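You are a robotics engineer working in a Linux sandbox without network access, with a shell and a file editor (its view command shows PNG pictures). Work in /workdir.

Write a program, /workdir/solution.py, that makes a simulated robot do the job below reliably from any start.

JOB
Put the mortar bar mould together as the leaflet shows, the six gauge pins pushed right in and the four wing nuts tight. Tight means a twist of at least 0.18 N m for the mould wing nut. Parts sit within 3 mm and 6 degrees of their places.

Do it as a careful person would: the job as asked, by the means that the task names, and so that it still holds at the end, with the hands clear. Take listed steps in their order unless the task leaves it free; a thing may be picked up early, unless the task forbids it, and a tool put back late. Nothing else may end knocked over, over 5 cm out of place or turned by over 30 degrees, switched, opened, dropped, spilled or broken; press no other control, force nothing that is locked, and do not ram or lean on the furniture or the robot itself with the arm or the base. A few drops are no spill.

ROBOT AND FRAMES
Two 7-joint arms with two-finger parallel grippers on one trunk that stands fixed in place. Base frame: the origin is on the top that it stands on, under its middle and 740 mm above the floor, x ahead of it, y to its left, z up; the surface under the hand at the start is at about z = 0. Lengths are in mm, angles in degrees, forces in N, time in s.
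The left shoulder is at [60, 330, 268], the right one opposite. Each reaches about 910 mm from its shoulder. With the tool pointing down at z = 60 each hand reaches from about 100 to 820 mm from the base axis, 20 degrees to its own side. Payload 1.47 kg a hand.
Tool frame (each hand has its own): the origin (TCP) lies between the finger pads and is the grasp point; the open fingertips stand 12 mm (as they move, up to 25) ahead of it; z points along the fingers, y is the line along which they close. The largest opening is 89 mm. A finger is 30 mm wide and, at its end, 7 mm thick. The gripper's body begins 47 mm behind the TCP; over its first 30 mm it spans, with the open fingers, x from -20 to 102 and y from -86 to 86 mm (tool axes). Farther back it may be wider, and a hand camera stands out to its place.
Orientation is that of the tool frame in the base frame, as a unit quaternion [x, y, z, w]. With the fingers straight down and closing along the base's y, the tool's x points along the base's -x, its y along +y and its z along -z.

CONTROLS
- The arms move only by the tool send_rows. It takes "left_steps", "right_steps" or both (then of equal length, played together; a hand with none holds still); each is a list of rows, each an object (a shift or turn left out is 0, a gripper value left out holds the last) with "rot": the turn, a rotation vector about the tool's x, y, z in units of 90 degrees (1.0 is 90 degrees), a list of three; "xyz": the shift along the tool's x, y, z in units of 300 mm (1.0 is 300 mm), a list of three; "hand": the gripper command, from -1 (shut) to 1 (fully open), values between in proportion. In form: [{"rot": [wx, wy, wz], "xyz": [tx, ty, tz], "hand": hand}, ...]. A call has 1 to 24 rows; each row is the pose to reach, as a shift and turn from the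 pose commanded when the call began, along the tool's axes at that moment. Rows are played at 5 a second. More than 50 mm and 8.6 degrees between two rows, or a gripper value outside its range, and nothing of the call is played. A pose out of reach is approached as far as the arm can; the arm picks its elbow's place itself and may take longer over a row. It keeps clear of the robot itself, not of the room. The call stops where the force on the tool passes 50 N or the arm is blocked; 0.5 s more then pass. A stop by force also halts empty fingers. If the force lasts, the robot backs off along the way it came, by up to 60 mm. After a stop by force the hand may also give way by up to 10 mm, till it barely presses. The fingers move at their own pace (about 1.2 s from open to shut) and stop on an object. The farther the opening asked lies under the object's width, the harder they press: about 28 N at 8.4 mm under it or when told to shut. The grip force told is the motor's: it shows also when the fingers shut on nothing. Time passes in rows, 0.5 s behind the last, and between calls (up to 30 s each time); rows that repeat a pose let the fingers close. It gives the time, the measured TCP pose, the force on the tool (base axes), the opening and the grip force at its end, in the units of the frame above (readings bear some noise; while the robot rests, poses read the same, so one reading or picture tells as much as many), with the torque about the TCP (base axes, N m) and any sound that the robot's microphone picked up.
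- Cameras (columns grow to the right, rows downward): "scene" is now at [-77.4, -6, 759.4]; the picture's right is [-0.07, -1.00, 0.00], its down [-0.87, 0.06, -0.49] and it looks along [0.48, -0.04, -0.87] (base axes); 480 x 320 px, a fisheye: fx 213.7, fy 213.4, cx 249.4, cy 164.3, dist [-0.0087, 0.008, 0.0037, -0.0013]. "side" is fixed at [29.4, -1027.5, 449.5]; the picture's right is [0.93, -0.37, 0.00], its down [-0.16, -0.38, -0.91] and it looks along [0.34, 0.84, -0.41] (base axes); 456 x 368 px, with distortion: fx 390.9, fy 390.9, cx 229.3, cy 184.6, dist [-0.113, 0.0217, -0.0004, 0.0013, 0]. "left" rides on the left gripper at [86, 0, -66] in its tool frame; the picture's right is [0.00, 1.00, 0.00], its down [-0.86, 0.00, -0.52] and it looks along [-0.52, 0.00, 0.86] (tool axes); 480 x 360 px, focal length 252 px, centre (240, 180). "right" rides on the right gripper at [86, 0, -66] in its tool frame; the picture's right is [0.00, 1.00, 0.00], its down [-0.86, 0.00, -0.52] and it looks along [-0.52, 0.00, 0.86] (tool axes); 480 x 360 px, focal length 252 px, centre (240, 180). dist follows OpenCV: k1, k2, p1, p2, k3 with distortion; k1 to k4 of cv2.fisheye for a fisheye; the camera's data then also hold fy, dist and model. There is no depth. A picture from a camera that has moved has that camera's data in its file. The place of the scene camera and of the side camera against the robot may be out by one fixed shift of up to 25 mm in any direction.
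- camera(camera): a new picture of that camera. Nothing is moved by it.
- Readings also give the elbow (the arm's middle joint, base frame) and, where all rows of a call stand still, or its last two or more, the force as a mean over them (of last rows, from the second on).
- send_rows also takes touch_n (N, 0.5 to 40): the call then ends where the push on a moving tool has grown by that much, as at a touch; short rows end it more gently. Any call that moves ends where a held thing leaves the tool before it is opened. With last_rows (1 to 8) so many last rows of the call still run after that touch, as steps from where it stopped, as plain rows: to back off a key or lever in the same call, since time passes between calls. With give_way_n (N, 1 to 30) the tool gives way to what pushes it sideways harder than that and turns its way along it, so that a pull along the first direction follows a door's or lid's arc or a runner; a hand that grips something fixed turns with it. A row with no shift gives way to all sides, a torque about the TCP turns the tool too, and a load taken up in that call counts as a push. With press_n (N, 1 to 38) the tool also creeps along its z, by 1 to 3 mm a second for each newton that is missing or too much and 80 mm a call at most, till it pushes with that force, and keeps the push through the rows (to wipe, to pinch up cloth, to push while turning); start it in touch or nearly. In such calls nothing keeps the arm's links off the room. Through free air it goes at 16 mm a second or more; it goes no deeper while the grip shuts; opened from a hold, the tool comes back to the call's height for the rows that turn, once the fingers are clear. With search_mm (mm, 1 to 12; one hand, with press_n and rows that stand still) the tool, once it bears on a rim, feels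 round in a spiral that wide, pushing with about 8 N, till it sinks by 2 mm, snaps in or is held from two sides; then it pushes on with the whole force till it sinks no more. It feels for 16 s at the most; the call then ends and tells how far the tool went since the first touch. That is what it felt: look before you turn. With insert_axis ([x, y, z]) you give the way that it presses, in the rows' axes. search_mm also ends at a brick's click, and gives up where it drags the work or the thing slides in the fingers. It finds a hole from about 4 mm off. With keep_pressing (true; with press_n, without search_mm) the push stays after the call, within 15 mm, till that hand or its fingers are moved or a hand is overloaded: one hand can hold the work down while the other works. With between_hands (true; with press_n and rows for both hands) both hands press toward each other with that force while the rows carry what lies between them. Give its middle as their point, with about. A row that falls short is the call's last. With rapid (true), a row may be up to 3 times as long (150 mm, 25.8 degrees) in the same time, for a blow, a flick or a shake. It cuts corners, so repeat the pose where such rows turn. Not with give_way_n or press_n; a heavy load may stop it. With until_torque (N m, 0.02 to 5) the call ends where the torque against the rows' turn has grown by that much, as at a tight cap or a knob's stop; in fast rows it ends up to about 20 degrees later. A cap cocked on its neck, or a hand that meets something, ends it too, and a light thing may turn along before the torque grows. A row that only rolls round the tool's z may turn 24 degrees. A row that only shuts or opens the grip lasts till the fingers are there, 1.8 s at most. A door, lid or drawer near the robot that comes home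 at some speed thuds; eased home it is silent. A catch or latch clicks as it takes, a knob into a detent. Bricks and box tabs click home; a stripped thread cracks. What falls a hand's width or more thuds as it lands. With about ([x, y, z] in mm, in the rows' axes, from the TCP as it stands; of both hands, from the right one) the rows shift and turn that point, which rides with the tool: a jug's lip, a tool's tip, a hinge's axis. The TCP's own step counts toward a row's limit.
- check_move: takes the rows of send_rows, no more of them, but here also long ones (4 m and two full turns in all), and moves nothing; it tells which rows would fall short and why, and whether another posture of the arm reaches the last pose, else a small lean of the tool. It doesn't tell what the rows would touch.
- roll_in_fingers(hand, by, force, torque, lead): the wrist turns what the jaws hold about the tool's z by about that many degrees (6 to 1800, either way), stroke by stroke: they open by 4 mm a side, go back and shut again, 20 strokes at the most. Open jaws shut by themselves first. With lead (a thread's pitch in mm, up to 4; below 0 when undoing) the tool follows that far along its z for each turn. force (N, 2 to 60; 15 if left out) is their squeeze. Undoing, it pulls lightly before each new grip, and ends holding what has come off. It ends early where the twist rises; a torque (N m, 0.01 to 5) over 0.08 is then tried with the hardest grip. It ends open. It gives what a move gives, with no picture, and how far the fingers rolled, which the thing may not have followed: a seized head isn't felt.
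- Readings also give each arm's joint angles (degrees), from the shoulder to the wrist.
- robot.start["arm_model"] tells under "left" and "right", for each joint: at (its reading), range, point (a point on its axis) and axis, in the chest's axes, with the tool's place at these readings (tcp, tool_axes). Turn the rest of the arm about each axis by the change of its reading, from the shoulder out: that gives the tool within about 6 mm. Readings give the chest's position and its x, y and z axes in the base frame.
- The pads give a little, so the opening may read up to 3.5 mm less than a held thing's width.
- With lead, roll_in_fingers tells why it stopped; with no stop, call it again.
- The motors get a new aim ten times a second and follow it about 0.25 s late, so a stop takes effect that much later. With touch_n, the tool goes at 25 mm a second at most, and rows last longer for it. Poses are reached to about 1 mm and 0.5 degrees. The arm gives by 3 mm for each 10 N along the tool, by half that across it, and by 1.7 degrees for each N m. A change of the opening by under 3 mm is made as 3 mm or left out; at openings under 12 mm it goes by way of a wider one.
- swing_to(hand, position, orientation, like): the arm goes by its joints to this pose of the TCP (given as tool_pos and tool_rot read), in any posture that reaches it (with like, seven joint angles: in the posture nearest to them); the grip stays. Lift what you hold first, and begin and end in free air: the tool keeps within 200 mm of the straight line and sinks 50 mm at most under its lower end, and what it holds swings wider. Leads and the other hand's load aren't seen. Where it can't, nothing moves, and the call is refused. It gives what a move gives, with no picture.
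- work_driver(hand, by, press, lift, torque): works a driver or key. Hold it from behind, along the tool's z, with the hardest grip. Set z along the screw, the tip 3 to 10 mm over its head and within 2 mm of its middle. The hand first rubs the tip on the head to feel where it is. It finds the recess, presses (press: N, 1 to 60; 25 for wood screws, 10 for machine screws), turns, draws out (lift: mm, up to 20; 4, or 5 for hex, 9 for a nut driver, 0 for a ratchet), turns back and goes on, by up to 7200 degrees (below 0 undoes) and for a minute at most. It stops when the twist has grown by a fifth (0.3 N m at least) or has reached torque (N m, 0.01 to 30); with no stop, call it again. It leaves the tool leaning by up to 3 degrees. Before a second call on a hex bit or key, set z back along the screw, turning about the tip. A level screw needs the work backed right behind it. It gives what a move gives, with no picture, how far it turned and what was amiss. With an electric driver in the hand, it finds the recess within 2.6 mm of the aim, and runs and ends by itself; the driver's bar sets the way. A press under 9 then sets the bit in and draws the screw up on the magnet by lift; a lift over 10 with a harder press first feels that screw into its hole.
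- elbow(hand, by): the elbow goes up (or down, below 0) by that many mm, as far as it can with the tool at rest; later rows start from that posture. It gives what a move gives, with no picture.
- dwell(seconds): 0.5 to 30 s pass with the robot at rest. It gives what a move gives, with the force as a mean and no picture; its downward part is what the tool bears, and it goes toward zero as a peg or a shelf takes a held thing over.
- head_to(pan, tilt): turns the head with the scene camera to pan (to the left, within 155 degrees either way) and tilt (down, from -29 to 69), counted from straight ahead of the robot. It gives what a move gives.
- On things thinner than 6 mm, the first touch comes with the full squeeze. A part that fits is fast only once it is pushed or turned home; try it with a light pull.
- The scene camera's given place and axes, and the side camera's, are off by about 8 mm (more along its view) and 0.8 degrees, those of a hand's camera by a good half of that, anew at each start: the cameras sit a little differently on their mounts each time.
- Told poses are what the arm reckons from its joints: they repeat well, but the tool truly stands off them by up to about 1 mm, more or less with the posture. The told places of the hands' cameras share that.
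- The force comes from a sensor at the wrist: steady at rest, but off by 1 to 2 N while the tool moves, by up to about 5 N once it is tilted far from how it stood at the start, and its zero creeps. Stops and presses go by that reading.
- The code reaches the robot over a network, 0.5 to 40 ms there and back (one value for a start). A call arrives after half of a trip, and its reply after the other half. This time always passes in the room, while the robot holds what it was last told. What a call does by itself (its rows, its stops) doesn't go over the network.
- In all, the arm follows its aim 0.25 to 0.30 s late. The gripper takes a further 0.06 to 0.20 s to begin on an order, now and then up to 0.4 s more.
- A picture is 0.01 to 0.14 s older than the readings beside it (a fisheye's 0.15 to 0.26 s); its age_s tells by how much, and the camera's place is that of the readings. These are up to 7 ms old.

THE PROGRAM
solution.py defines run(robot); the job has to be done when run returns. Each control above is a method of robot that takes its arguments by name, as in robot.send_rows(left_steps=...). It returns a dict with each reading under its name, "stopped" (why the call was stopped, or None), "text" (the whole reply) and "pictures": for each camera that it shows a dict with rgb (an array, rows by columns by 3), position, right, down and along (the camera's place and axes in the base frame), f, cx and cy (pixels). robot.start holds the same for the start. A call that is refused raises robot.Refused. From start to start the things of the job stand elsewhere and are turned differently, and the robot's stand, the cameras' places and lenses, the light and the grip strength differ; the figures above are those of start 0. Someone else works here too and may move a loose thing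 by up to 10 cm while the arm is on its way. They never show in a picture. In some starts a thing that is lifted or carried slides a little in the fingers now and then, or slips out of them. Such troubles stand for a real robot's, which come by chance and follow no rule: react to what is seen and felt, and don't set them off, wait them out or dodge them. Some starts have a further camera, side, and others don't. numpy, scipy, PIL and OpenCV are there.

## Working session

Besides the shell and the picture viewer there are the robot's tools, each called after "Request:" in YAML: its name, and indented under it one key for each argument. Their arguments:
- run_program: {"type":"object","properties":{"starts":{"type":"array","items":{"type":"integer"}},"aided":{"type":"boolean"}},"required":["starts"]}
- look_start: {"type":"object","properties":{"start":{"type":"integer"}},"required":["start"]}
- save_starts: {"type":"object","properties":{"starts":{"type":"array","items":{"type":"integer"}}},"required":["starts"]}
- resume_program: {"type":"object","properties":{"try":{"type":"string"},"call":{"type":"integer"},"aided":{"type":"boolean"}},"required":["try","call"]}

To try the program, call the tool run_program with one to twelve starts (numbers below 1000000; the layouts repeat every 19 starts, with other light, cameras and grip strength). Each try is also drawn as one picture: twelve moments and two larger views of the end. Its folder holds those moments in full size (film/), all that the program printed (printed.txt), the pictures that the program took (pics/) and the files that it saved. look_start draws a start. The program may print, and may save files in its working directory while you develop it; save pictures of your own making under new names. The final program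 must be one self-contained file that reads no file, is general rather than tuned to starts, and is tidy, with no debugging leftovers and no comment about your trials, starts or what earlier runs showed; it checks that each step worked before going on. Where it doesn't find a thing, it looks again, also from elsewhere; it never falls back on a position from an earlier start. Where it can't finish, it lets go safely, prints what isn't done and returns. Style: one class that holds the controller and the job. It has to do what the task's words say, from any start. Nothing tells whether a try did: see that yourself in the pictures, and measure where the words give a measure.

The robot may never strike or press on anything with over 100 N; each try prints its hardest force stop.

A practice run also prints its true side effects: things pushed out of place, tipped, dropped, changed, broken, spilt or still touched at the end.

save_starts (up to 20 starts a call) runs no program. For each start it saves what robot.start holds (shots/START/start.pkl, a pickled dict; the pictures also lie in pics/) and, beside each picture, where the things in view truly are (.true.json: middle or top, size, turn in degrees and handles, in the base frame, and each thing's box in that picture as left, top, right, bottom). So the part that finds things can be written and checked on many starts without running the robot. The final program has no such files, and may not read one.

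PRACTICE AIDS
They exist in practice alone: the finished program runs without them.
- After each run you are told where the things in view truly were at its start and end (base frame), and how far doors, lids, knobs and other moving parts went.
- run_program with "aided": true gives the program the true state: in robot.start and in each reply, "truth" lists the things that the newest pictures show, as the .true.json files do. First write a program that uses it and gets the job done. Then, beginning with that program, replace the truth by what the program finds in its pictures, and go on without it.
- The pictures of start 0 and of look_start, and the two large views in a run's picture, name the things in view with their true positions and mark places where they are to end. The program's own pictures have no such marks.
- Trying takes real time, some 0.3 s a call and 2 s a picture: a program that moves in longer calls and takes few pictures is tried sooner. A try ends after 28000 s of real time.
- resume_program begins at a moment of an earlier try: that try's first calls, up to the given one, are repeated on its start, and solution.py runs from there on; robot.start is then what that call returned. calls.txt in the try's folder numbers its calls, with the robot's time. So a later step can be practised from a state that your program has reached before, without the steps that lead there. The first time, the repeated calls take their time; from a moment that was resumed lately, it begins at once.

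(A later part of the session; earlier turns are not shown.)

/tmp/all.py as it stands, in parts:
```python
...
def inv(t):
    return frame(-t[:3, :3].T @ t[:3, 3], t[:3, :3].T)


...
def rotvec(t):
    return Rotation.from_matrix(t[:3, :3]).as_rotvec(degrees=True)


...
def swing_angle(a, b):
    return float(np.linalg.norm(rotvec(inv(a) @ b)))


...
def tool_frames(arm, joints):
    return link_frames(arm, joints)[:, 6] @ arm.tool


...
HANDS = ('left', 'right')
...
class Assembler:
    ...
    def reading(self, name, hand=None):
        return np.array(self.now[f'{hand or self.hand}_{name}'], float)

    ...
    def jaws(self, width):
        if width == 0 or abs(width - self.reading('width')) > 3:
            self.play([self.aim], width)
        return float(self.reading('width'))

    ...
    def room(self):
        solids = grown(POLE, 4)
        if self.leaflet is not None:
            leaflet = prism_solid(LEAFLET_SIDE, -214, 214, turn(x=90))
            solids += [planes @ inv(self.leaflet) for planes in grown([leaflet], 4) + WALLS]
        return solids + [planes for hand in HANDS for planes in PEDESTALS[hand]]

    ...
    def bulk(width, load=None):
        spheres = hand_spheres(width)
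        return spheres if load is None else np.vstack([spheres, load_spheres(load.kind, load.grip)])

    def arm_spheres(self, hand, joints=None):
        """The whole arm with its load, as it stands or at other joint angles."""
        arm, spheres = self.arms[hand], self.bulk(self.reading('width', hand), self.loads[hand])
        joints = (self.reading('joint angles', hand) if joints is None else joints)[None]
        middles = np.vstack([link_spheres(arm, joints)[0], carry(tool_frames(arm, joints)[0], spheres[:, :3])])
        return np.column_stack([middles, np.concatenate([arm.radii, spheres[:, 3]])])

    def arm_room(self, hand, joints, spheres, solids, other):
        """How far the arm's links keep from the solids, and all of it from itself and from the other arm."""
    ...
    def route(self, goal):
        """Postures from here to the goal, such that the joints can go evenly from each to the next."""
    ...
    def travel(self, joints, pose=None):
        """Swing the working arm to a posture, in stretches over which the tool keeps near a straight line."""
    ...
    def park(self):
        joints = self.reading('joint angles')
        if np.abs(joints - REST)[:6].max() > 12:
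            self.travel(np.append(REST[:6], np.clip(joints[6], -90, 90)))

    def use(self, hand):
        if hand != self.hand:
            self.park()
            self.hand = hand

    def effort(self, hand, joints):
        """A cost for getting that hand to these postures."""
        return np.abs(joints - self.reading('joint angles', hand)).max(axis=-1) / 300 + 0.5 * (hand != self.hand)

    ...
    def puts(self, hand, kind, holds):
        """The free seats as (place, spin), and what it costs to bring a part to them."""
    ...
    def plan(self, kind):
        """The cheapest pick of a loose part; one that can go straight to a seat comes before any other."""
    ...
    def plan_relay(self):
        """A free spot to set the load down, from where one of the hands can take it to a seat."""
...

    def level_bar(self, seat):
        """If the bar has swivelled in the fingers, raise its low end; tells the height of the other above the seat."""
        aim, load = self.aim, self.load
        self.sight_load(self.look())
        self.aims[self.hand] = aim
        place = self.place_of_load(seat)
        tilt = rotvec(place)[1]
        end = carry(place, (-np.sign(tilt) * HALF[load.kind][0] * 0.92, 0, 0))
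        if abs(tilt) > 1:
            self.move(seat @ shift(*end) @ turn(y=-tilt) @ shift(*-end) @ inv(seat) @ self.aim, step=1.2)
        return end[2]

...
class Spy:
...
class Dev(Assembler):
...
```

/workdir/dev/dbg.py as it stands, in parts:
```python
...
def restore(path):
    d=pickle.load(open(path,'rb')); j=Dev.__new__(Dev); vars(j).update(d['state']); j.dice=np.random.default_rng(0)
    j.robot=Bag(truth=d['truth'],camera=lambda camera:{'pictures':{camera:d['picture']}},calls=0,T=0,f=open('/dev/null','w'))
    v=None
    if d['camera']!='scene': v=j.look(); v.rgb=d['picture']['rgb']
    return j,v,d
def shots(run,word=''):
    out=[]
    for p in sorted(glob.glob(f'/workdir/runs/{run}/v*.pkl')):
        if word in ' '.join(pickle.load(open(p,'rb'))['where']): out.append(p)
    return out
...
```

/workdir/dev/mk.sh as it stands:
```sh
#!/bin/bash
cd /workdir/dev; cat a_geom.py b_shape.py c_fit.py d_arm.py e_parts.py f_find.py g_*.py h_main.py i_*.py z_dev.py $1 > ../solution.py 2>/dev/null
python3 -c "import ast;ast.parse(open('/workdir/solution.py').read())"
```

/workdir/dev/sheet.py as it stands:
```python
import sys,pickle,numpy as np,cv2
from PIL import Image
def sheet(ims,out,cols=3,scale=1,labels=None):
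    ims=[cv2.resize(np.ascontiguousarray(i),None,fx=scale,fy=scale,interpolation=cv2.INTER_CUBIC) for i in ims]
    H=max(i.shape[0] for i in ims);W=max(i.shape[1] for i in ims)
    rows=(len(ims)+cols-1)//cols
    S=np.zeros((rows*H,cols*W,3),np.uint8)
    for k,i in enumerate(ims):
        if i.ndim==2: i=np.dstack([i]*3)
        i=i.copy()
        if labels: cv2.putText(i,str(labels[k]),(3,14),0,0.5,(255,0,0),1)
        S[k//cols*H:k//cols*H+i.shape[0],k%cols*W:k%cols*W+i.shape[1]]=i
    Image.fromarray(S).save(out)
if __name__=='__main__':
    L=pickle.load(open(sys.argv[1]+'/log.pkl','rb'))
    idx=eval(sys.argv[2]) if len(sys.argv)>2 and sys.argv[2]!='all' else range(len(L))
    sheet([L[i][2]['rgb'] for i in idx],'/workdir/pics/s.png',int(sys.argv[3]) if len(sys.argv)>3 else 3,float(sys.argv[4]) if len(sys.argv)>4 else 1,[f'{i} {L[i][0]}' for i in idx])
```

```bash
cd /workdir/dev; cat > t8.py <<'E'
from dbg import *
def show(j,goal):
    arm=j.arms[j.hand]; start=j.reading('joint angles'); R=j.route(goal); print('route',np.array(R).round())
    a=start
    for g in R:
        J=a+np.outer(np.linspace(0,1,15),g-a); T=tool_frames(arm,J); path=T[:,:3,3]
        print('  bow',np.linalg.norm(path-np.linspace(path[0],path[-1],15),axis=1).max().round(),'z',path[:,2].round()[::2],'rot',round(swing_angle(T[0],T[-1])),'end',path[-1].round(),'room',j.arm_room(j.hand,J,j.bulk(30,j.load),j.room(),j.arm_spheres(HANDS[j.hand=='left'])).min().round()); a=g
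j,v,d=restore('/workdir/runs/027_start1/v084.pkl'); j.now['right_joint angles']=[22,54,-4,59,-39,17,51]
seats,costs,joints=j.puts(j.hand,'wall',[j.load]); c=costs[0]+j.effort(j.hand,joints[0]); show(j,joints[0,c.argmin()])
p=shots('027_start1','level_bar')[-1]; j,v,d=restore(p); j.loads['right']=None; j.fitted['wall']={0,1,3}; j.now['right_joint angles']=[47,24,3,97,-10,70,-35]; j.now['right_width']=47
pk=j.plan('wall'); print(pk.hand,pk.slide is not None); show(j,pk.joints)
j,v,d=restore('/workdir/runs/027_start3/v134.pkl'); sp=j.plan_relay(); show(j,sp.joints)
E
python3 t8.py
```

```text
route [[  23.   35.    0.  103. -112.  -44.   61.]]
  bow 91.0 z [236. 234. 224. 208. 186. 162. 140. 123.] rot 87 end [453.  67. 123.] room 54.0
right True
route [[ 87.   2.   0. 129.  -0.  48. -10.]]
  bow 38.0 z [150. 150. 150. 149. 149. 147. 145. 143.] rot 15 end [ 83. 116. 143.] room 5.0
route [[ 74.  -7.   0. 143.  -9.  79. -10.]]
  bow 35.0 z [176. 166. 157. 148. 141. 136. 132. 130.] rot 124 end [160. 112. 130.] room 49.0
```

```bash
cd /workdir/dev; cat > r7.py <<'E'
def run(robot):
    spy=Spy(robot); j=Dev(spy); spy.job=j
    for h in HANDS: j.hand=h; j.park()
    def sw(q):
        T=tool_frames(j.arms[j.hand],np.array([q],float))[0]
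        try: j.now=robot.swing_to(hand=j.hand,position=T[:3,3].tolist(),like=[float(v) for v in q],orientation=Rotation.from_matrix(T[:3,:3]).as_quat().tolist()); j.aims[j.hand]=T; print('  ok ',np.round(q),j.reading('joint angles').round()); return True
        except robot.Refused as e: print('  NO ',np.round(q),e); return False
    for hand,a,b in (('right',[22,54,-4,59,-39,17,51],[23,35,0,103,-112,-44,61]),('right',[47,24,3,97,-10,70,-35],[87,2,0,129,0,48,-10]),('left',[90,7,2,129,-59,71,134],[74,-7,0,143,-9,79,-10])):
        a,b=np.array(a,float),np.array(b,float); print(hand,a,b)
        try:
            j.use(hand); j.jaws(40); j.travel(a)
        except Mishap as m: print(m); continue
        if not sw(b):
            for s in (.25,.5,.75,.9,1):
                if not sw(a+s*(b-a)):
                    T=tool_frames(j.arms[hand],np.array([a+s*(b-a)]))[0]; st=inv(j.aim)@T
                    print('   ',robot.check_move(**{hand+'_steps':[{'xyz':(st[:3,3]/300).tolist(),'rot':(rotvec(st)/90).tolist()}]})['text'][:260])
E
./mk.sh r7.py
```

```text
(no output)
```

Request:
run_program:
  starts: [3]
  aided: true

```text
start 3: the program ran to its end; ended at 31 s after 20 calls; force stops 1, the hardest at 50 N; side effects: none; picture: runs/028_start3/film.png
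truly, at the start (base frame, mm): mould base middle [346.0, -4.0, 33.0], turned -8.0 degrees; end plate middle [241.0, 177.0, 20.0], turned 70.0 degrees; gauge pin middle [404.0, 178.0, 7.0], turned 9.0 degrees; gauge pin middle [403.0, 228.0, 7.0], turned -125.0 degrees; gauge pin middle [511.0, 281.0, 7.0], turned -148.0 degrees; mould wall middle [279.0, 355.0, 20.0], turned 88.0 degrees; mould wall middle [465.0, 395.0, 20.0], turned -65.0 degrees; end plate middle [394.0, -178.0, 20.0], turned 82.0 degrees; gauge pin middle [369.0, -239.0, 7.0], turned -170.0 degrees; gauge pin middle [388.0, -324.0, 7.0], turned -147.0 degrees; gauge pin middle [471.0, -235.0, 7.0], turned 95.0 degrees; mould wall middle [227.0, -365.0, 20.0], turned 48.0 degrees; mould wall middle [115.0, -54.0, 20.0], turned 111.0 degrees; mould wing nut middle [512.0, 209.0, 6.0], turned 67.0 degrees; mould wing nut middle [518.0, 150.0, 6.0], turned 104.0 degrees; mould wing nut middle [520.0, 53.0, 6.0], turned 57.0 degrees
truly, at the end (base frame, mm): mould base middle [346.0, -4.0, 33.0], turned -8.0 degrees; end plate middle [241.0, 177.0, 20.0], turned 70.0 degrees; gauge pin middle [404.0, 178.0, 7.0], turned 9.0 degrees; gauge pin middle [403.0, 228.0, 7.0], turned -125.0 degrees; gauge pin middle [511.0, 281.0, 7.0], turned -148.0 degrees; mould wall middle [279.0, 355.0, 20.0], turned 88.0 degrees; mould wall middle [465.0, 395.0, 20.0], turned -65.0 degrees; end plate middle [394.0, -178.0, 20.0], turned 82.0 degrees; gauge pin middle [369.0, -239.0, 7.0], turned -170.0 degrees; gauge pin middle [388.0, -324.0, 7.0], turned -147.0 degrees; gauge pin middle [471.0, -235.0, 7.0], turned 95.0 degrees; mould wall middle [227.0, -365.0, 20.0], turned 48.0 degrees; mould wall middle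 [115.0, -54.0, 20.0], turned 111.0 degrees; mould wing nut middle [512.0, 209.0, 6.0], turned 67.0 degrees; mould wing nut middle [518.0, 150.0, 6.0], turned 104.0 degrees; mould wing nut middle [520.0, 53.0, 6.0], turned 57.0 degrees
right [ 22.  54.  -4.  59. -39.  17.  51.] [  23.   35.    0.  103. -112.  -44.   61.]
swing stopped (right hand): the force on the tool passed its limit at 50 N (the readings are from after the stop); the commanded pose is now the measured one
right [ 47.  24.   3.  97. -10.  70. -35.] [ 87.   2.   0. 129.   0.  48. -10.]
  NO  [ 87.   2.   0. 129.   0.  48. -10.] it found no way there; nothing moved
  ok  [ 57.  18.   2. 105.  -8.  64. -29.] [ 56.  18.   3. 105.  -8.  64. -28.]
  ok  [ 67.  13.   2. 113.  -5.  59. -22.] [ 66.  13.   3. 113.  -5.  59. -22.]
  ok  [ 77.   8.   1. 121.  -2.  54. -16.] [ 70.   8.   8. 121.  -4.  54. -15.]
  NO  [ 83.   4.   0. 126.  -1.  50. -12.] it found no way there; nothing moved
    right hand would fall short: row 1 (row 1: the arm would meet the other arm; short by 7.0 mm and 0.0 degrees; no clear posture reaches the last pose from here; it does with the tool turned by [-2.0, 15.0, 0.0] degrees about the base axes)
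  NO  [ 87.   2.   0. 129.   0.  48. -10.] it found no way there; nothing moved
    right hand would fall short: row 1 (row 1: the arm would meet the other arm; short by 39.0 mm and 2.0 degrees; no clear posture reaches the last pose from here; it does with the tool turned by [-4.0, 30.0, 1.0] degrees about the base axes)
left [ 90.   7.   2. 129. -59.  71. 134.] [ 74.  -7.   0. 143.  -9.  79. -10.]
  ok  [ 74.  -7.   0. 143.  -9.  79. -10.] [ 76.  -7.  -2. 143.  -9.  79. -10.]
```

```bash
cd /workdir/dev && ls && wc -l *.py && cat mk.sh && cat a_geom.py b_shape.py
```

```text
a_geom.py
b_shape.py
c_fit.py
d_arm.py
dbg.py
e1.py
e2.py
e3.py
e4.py
e5.py
e6.py
e_parts.py
f_find.py
g_holds.py
h_main.py
i_plan.py
i_see.py
i_work.py
i_xfit.py
i_yjob.py
leaf.npy
leaflets.pkl
lib0.py
lib1.py
m1.py
m10.py
m2.py
m3.py
m4.py
m5.py
m6.py
m7.py
m8.py
m9.py
mk.sh
r1.py
r2.py
r3.py
r4.py
r5.py
r6.py
r7.py
rf.py
sheet.py
t1.py
t2.py
t3.py
t4.py
t4lib.py
t5.py
t6.py
t7.py
t8.py
tr.sh
v.py
w.py
x.py
z_dev.py
    81 a_geom.py
    78 b_shape.py
    93 c_fit.py
   116 d_arm.py
    31 dbg.py
    26 e1.py
    26 e2.py
     7 e3.py
    14 e4.py
    16 e5.py
    27 e6.py
   191 e_parts.py
   324 f_find.py
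    89 g_holds.py
   446 h_main.py
   113 i_plan.py
   122 i_see.py
    93 i_work.py
   207 i_xfit.py
   135 i_yjob.py
    56 lib0.py
    63 lib1.py
    13 m1.py
    35 m10.py
    13 m2.py
    43 m3.py
    29 m4.py
    12 m5.py
     5 m6.py
    19 m7.py
    22 m8.py
    14 m9.py
     7 r1.py
     8 r2.py
    19 r3.py
    25 r4.py
    24 r5.py
     9 r6.py
    17 r7.py
     2 rf.py
    17 sheet.py
    14 t1.py
    16 t2.py
    10 t3.py
    40 t4.py
    14 t4lib.py
    19 t5.py
     9 t6.py
     6 t7.py
    12 t8.py
    19 v.py
    12 w.py
    11 x.py
    73 z_dev.py
  2942 total
#!/bin/bash
cd /workdir/dev; cat a_geom.py b_shape.py c_fit.py d_arm.py e_parts.py f_find.py g_*.py h_main.py i_*.py z_dev.py $1 > ../solution.py 2>/dev/null
python3 -c "import ast;ast.parse(open('/workdir/solution.py').read())"
"""Assemble the mortar bar mould: end plates, walls, gauge pins and wing nuts, in the leaflet's order."""
import itertools
from types import SimpleNamespace as Bag

import cv2
import numpy as np
from scipy import ndimage
from scipy.spatial.transform import Rotation

# ---------------------------------------------------------------- frames (4 x 4, mm and degrees)

UP = np.array([0.0, 0.0, 1.0])


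def unit(v):
    v = np.asarray(v, float)
    return v / np.maximum(np.linalg.norm(v, axis=-1, keepdims=True), 1e-9)


def wrap(angle, period=360.0):
    return (angle + period / 2) % period - period / 2


def frame(origin=(0, 0, 0), axes=None):
    t = np.eye(4)
    t[:3, 3] = origin
    if axes is not None:
        t[:3, :3] = axes
    return t


def shift(x=0.0, y=0.0, z=0.0):
    return frame((x, y, z))


def turn(x=0.0, y=0.0, z=0.0):
    """The frame turned by a rotation vector."""
    return frame(axes=cv2.Rodrigues(np.radians([float(x), float(y), float(z)]))[0])


def nudge(v):
    """A small shift and turn, given as six numbers."""
    return shift(*v[:3]) @ turn(*v[3:])


def flat(x, y, yaw, z=0.0):
    return shift(x, y, z) @ turn(z=yaw)


def inv(t):
    return frame(-t[:3, :3].T @ t[:3, 3], t[:3, :3].T)


def carry(t, points):
    return np.asarray(points, float) @ t[:3, :3].T + t[:3, 3]


def rotvec(t):
    return Rotation.from_matrix(t[:3, :3]).as_rotvec(degrees=True)


def heading(t):
    return float(np.degrees(np.arctan2(t[1, 0], t[0, 0])))


def gap(a, b):
    return float(np.linalg.norm(a[:3, 3] - b[:3, 3]))


def swing_angle(a, b):
    return float(np.linalg.norm(rotvec(inv(a) @ b)))


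def blend(a, b, share):
    t = a @ turn(*(share * rotvec(inv(a) @ b)))
    t[:3, 3] = a[:3, 3] + share * (b[:3, 3] - a[:3, 3])
    return t


DOWN = turn(x=180)

# ---------------------------------------------------------------- shapes: edges to look for, solids that hide them

def shape(lines=(), solids=(), rods=(), step=3.0, least=1):
    """lines: straight edges; solids: convex bodies as planes; rods: (end, end, radius) with an outline."""
    points, tangents, owner = [np.zeros((0, 3))], [np.zeros((0, 3))], [np.zeros(0, int)]
    for i, (a, b) in enumerate(lines):
        a, b = np.array(a, float), np.array(b, float)
        length = np.linalg.norm(b - a)
        n = int(round(max(1, length / step, min(least, length))))
        points.append(a + np.outer((np.arange(n) + 0.5) / n, b - a))
        tangents.append(np.tile(unit(b - a), (n, 1)))
        owner.append(np.full(n, i))
    return Bag(points=np.vstack(points), tangents=np.vstack(tangents), owner=np.concatenate(owner),
               solids=list(solids), rods=list(rods), step=step)


def loop(corners):
    return list(zip(corners, np.roll(corners, -1, axis=0)))


def ngon(radius, n, phase=0.0):
    a = np.radians(phase) + 2 * np.pi * np.arange(n) / n
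    return radius * np.column_stack([np.cos(a), np.sin(a)])


def rect(x0, x1, y0, y1):
    return np.array([(x0, y0), (x1, y0), (x1, y1), (x0, y1)], float)


def lift(outline, z, t=np.eye(4)):
    return carry(t, np.column_stack([outline, np.full(len(outline), z)]))


def prism_lines(outline, z0, z1, t=np.eye(4)):
    low, high = lift(outline, z0, t), lift(outline, z1, t)
    return loop(low) + loop(high) + list(zip(low, high))


def prism_solid(outline, z0, z1, t=np.eye(4)):
    """The planes (inside: n.p + d < 0) of a convex, anticlockwise outline drawn out along z."""
    side = np.roll(outline, -1, axis=0) - outline
    normals = unit(np.column_stack([side[:, 1], -side[:, 0], np.zeros(len(side))]))
    planes = np.column_stack([normals, -np.sum(normals[:, :2] * outline, axis=1)])
    return np.vstack([planes, (0, 0, 1, -z1), (0, 0, -1, z0)]) @ inv(t)


def placed_solids(body, t):
    back = inv(t)
    return [planes @ back for planes in body.solids]


def hidden(points, eye, solids, margin=-0.25):
    """Which points have one of the solids (grown by margin) between them and the eye."""
    result = np.zeros(len(points), bool)
    for planes in solids:
        start = points @ planes[:, :3].T + planes[:, 3] - margin
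        rate = (eye - points) @ planes[:, :3].T
        cut = -start / np.where(np.abs(rate) < 1e-9, 1e-9, rate)
        enter = np.where(rate < 0, cut, 0.0).max(axis=1)
        leave = np.where(rate >= 0, cut, 1.0).min(axis=1)
        result |= np.maximum(enter, 0.0) < np.minimum(leave, 1.0)
    return result


def outline_samples(body, eye):
    """The body's edge points and directions, with the outlines of its rods as seen from eye."""
    points, tangents, owner = [body.points], [body.tangents], [body.owner]
    for i, (a, b, radius) in enumerate(body.rods):
        a, b = np.array(a, float), np.array(b, float)
        n = max(2, int(round(np.linalg.norm(b - a) / body.step)))
        axis = a + np.outer((np.arange(n) + 0.5) / n, b - a)
        side = unit(np.cross(b - a, eye - a)) * radius
        for k, sign in enumerate((1, -1)):
            points.append(axis + sign * side)
            tangents.append(np.tile(unit(b - a), (n, 1)))
            owner.append(np.full(n, 10000 + 2 * i + k))
    return np.vstack(points), np.vstack(tangents), np.concatenate(owner)
```

```bash
cd /workdir/dev && cat c_fit.py d_arm.py
```

```text
# ---------------------------------------------------------------- pictures and fitting shapes to them

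def project(view, points, camera=None):
    local = carry(inv(view.camera if camera is None else camera), points)
    depth = np.maximum(local[..., 2:], 1e-3)
    if view.dist is None:
        return local[..., :2] / depth * view.f + view.centre
    radius = np.maximum(np.linalg.norm(local[..., :2], axis=-1, keepdims=True), 1e-9)
    angle = np.arctan2(radius, local[..., 2:])
    bent = angle * (1 + sum(k * angle ** (2 * i + 2) for i, k in enumerate(view.dist)))
    return local[..., :2] / radius * bent * view.f + view.centre


def on_plane(view, pixels, z):
    """Where the rays of a hand camera's pixels meet a level plane."""
    pixels = np.asarray(pixels, float)
    rays = np.concatenate([(pixels - view.centre) / view.f, np.ones(pixels.shape[:-1] + (1,))], axis=-1)
    rays = rays @ view.camera[:3, :3].T
    return view.camera[:3, 3] + rays * (z - view.camera[2, 3]) / np.minimum(rays[..., 2:], -1e-3)


def sample(image, pixels, border=cv2.BORDER_REPLICATE):
    """Bilinear values of an image at an array of pixel places."""
    places = np.clip(pixels, -999, 9999).astype(np.float32).reshape(-1, 2)
    count = len(places)
    places = np.vstack([places, np.zeros((-count % 256 or 256 * (count == 0), 2), np.float32)])
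    values = cv2.remap(image, places.reshape(-1, 256, 2), None, cv2.INTER_LINEAR, borderMode=border)
    return values.reshape((-1,) + image.shape[2:])[:count].reshape(pixels.shape[:-1] + image.shape[2:])


def seen_edges(view, body, local, blockers=(), own=False):
    """The edge samples of a body at local (in the camera's frame) that nothing hides."""
    eye = inv(local)[:3, 3]
    points, tangents, owner = outline_samples(body, eye)
    keep = ~hidden(points, eye, body.solids) & (carry(local, points)[:, 2] > 15)
    keep &= ~hidden(carry(local, points), np.zeros(3), blockers, margin=0.6)
    pixels = project(view, carry(local, points), np.eye(4))
    along = project(view, carry(local, points + tangents), np.eye(4)) - pixels
    keep &= np.all((pixels > 2) & (pixels < np.array(view.image.shape[1::-1]) - 3), axis=1)
    keep &= np.linalg.norm(along, axis=1) > 0.25 * view.f[0] / np.maximum(carry(local, points)[:, 2], 1)
    if not own:
        keep &= sample(view.free, pixels) > 0.99
    along = unit(along[keep])
    return Bag(points=points[keep], pixels=pixels[keep], along=along, tangents=tangents[keep],
               across=along[:, ::-1] * (1, -1))


def find_edges(view, edges, reach):
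    """For each edge sample: how far across it the picture's edge lies (px), and that edge's contrast."""
    offsets = np.arange(-reach - 1, reach + 1.01, 0.5)
    places = edges.pixels[:, None] + offsets[None, :, None] * edges.across[:, None]
    profile = sum(sample(view.image, places + k * edges.along[:, None]) for k in (-1, 0, 1)) / 3
    slope = np.linalg.norm(profile[:, 2:] - profile[:, :-2], axis=2) / np.sqrt(3)
    offsets = offsets[1:-1]
    left, middle, right = slope[:, :-2], slope[:, 1:-1], slope[:, 2:]
    merit = np.where((middle >= left) & (middle > right), np.sqrt(middle), 0.0)
    merit *= np.exp(-0.5 * (offsets[1:-1] / (0.7 * reach)) ** 2)
    best = merit.argmax(axis=1)
    rows = np.arange(len(best))
    a, b, c = left[rows, best], middle[rows, best], right[rows, best]
    found = offsets[1:-1][best] + 0.25 * np.clip((a - c) / np.minimum(a - 2 * b + c, -1e-6), -1, 1)
    return found, np.where(merit[rows, best] > 0, b, 0.0)


def fit(layout, spread, reaches=(6, 4, 3, 2, 1.5)):
    """Find the numbers x (near 0, within about spread) that lay shapes onto the edges in pictures.

    layout(x) lists (view, shape, its frame as seen from the camera, solids in the way, is it the hand itself).
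    """
    spread = np.asarray(spread, float)
    x = np.zeros(len(spread))
    for reach in reaches:
        items = layout(x)
        moved = [layout(x + 0.02 * step) for step in np.eye(len(x))]
        jacobian, miss, weight = [], [], []
        for i, (view, body, local, blockers, own) in enumerate(items):
            edges = seen_edges(view, body, local, blockers, own)
            found, contrast = find_edges(view, edges, reach)
            columns = [project(view, carry(m[i][2], edges.points), np.eye(4)) - edges.pixels for m in moved]
            jacobian.append(np.sum(np.array(columns) * edges.across, axis=2).T / 0.02)
            miss.append(found)
            weight.append(np.clip((contrast - 1.5) / 6, 0, 1))
        jacobian, miss, weight = np.vstack(jacobian), np.concatenate(miss), np.concatenate(weight)
        step = np.zeros(len(x))
        for scale in (1.0, 0.6, 0.4, 0.3):
            w = weight / (1 + ((miss - jacobian @ step) / (scale * reach)) ** 2) ** 2
            normal = jacobian.T @ (jacobian * w[:, None]) + np.diag(1 / spread ** 2)
            step = np.linalg.solve(normal, jacobian.T @ (w * miss) - x / spread ** 2)
        x = x + step
    support = weight * (np.abs(miss - jacobian @ step) < 0.9)
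    return Bag(x=x, count=len(miss), score=float(support.sum() / max(len(miss), 10)),
               doubt=np.sqrt(np.diag(np.linalg.inv(normal))))

# ---------------------------------------------------------------- the arm: kinematics and bulk

def arm_from(model, chest):
    axes, points = carry(frame(axes=chest[:3, :3]), model['axis']), carry(chest, model['point'])
    cross = np.array([np.cross(np.eye(3), a) for a in unit(axes)])
    tool = chest @ frame(model['tcp'], Rotation.from_matrix(np.array(model['tool_axes']).T).as_matrix())
    arm = Bag(at=np.array(model['at'], float), limits=np.array(model['range'], float), axes=unit(axes),
              points=points, cross=cross, tool=tool, roll=np.sign(axes[6] @ tool[:3, 2]))
    # Spheres (link, middle, radius), laid out on the arm as it stands with all joints at 0.
    zero = link_frames(arm, np.zeros((1, 7)))[0]
    at_zero = np.array([carry(zero[i], points[i]) for i in range(7)])
    shoulder, elbow, wrist = at_zero[1], at_zero[3], at_zero[5]
    out = np.array([0.0, np.sign(shoulder[1]), 0.0])
    spheres = [(0, shoulder, 52), (1, shoulder - 68 * out, 50), (1, shoulder - 65 * out + 100 * UP, 50),
               (1, shoulder + 140 * UP, 50), (2, shoulder + 220 * UP, 50), (2, elbow, 52),
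               (3, elbow + 62 * out, 50), (3, elbow + 62 * out + (-77, 0, 75), 50),
               (3, wrist - 215 * UP, 50), (4, wrist - 140 * UP, 46), (4, wrist - 70 * UP + 45 * out, 42),
               (4, wrist + 48 * out, 42), (5, wrist, 42)]
    arm.link = np.array([s[0] for s in spheres])
    arm.middles = np.array([carry(inv(zero[s[0]]), s[1]) for s in spheres])
    arm.radii = np.array([s[2] for s in spheres], float)
    return arm


def link_frames(arm, joints):
    """How each link has moved from the model's posture, for many postures at once."""
    angle = np.radians(joints - arm.at)[..., None, None]
    spin = np.eye(3) + np.sin(angle) * arm.cross + (1 - np.cos(angle)) * (arm.cross @ arm.cross)
    links = np.zeros(joints.shape + (4, 4))
    links[..., :3, :3] = spin
    links[..., :3, 3] = arm.points - (spin @ arm.points[..., None])[..., 0]
    links[..., 3, 3] = 1
    for i in range(1, 7):
        links[:, i] = links[:, i - 1] @ links[:, i]
    return links


def tool_frames(arm, joints):
    return link_frames(arm, joints)[:, 6] @ arm.tool


def link_spheres(arm, joints):
    links = link_frames(arm, joints)[:, arm.link]
    return (links[..., :3, :3] @ arm.middles[..., None])[..., 0] + links[..., :3, 3]



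def solve(arm, goals, joints, rounds):
    """Newton steps toward the tool frames, with the third joint held; also tells which postures got there."""
    joints = np.array(joints, float)
    for _ in range(rounds):
        links = link_frames(arm, joints)
        tools = links[:, 6] @ arm.tool
        axes = (links[..., :3, :3] @ arm.axes[..., None])[..., 0]
        points = (links[..., :3, :3] @ arm.points[..., None])[..., 0] + links[..., :3, 3]
        jacobian = np.concatenate([np.cross(axes, tools[:, None, :3, 3] - points), 250 * axes], axis=2)
        jacobian[:, 2] = 0
        twist = np.cross(tools[:, :3, :3], goals[:, :3, :3], axis=1).sum(axis=2) / 2
        miss = np.concatenate([goals[:, :3, 3] - tools[:, :3, 3], 250 * twist], axis=1)
        step = np.linalg.solve(jacobian @ np.swapaxes(jacobian, 1, 2) + 30 * np.eye(7), jacobian @ miss[..., None])
        joints += np.degrees(step[..., 0]) / np.maximum(np.abs(step).max(axis=1) / 0.45, 1)
    return joints, (np.linalg.norm(miss, axis=1) < 0.5) & (np.sum(tools[:, :3, :3] * goals[:, :3, :3], (1, 2)) > 2.9)


def postures(arm, goals):
    """For each tool frame, postures with the elbow swung out by different amounts, and which of them are real."""
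    way = goals[:, :3, 3] - 247 * goals[:, :3, 2] - arm.points[0]
    azimuth = np.arctan2(way[:, 1], way[:, 0])
    lean = np.arctan2(goals[:, 0, 2] * np.cos(azimuth) + goals[:, 1, 2] * np.sin(azimuth), -goals[:, 2, 2])
    out, up = np.hypot(way[:, 0], way[:, 1]) - 76 * np.cos(lean), way[:, 2] - 76 * np.sin(lean)
    bend = np.arccos(np.clip((out ** 2 + up ** 2 - 298 ** 2 - 351 ** 2) / (2 * 298 * 351), -0.99, 0.97))
    joints = np.zeros((len(goals), 7))
    joints[:, 0] = np.degrees(azimuth) * arm.axes[0, 2]
    joints[:, 1] = np.degrees(np.arctan2(out, up) - np.arctan2(351 * np.sin(bend), 298 + 351 * np.cos(bend))) - 10
    joints[:, 3] = np.degrees(bend) + 23
    joints[:, 5] = 180 - np.degrees(lean) - joints[:, 1] - joints[:, 3]
    rest = np.swapaxes(tool_frames(arm, joints)[:, :3, :3], 1, 2) @ goals[:, :3, :3]
    joints[:, 6] = np.degrees(np.arctan2(rest[:, 1, 0] - rest[:, 0, 1], rest[:, 0, 0] + rest[:, 1, 1])) * arm.roll
    found = [solve(arm, goals, joints, 9)]
    for sign in (1, -1):
        joints = found[0][0].copy()
        for swivel in (22, 45, 70):
            joints[:, 2] = sign * swivel
            found.append(solve(arm, goals, joints, 6))
            joints = found[-1][0].copy()
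    return wrap(np.stack([f[0] for f in found], axis=1)), np.stack([f[1] for f in found], axis=1)


def strain(arm, joints):
    """How awkward postures are: near a joint's end, a straight elbow or wrist, or swung far out."""
    room = np.minimum(joints - arm.limits[:, 0], arm.limits[:, 1] - joints)
    room[..., 3] = np.minimum(room[..., 3], joints[..., 3] - 30)
    room[..., 5] = np.minimum(room[..., 5], np.abs(joints[..., 5]) - 6)
    cost = (np.maximum(30 - room, 0) ** 2).sum(axis=-1) / 200 + (joints[..., 2] / 60) ** 2
    return np.where(room.min(axis=-1) > 5, cost, np.inf)


def grown(solids, margin):
    return [planes - (0, 0, 0, margin) for planes in solids]


def clearance(middles, radii, solids):
    """For each row of spheres, the least distance to any of the convex solids."""
    starts = np.cumsum([0] + [len(planes) for planes in solids[:-1]])
    planes = np.vstack(solids).astype(np.float32)
    heights = middles.astype(np.float32) @ planes[:, :3].T + planes[:, 3]
    return (np.maximum.reduceat(heights, starts, axis=-1).min(axis=-1) - radii).min(axis=-1)


def sphere_gap(middles, radii, others, other_radii):
    apart = np.linalg.norm(middles[..., :, None, :] - others[..., None, :, :], axis=-1)
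    return (apart - radii[:, None] - other_radii).min(axis=(-1, -2))


def carry_all(frames, points):
    return np.asarray(points, float) @ np.swapaxes(frames[..., :3, :3], -1, -2) + frames[..., None, :3, 3]
```

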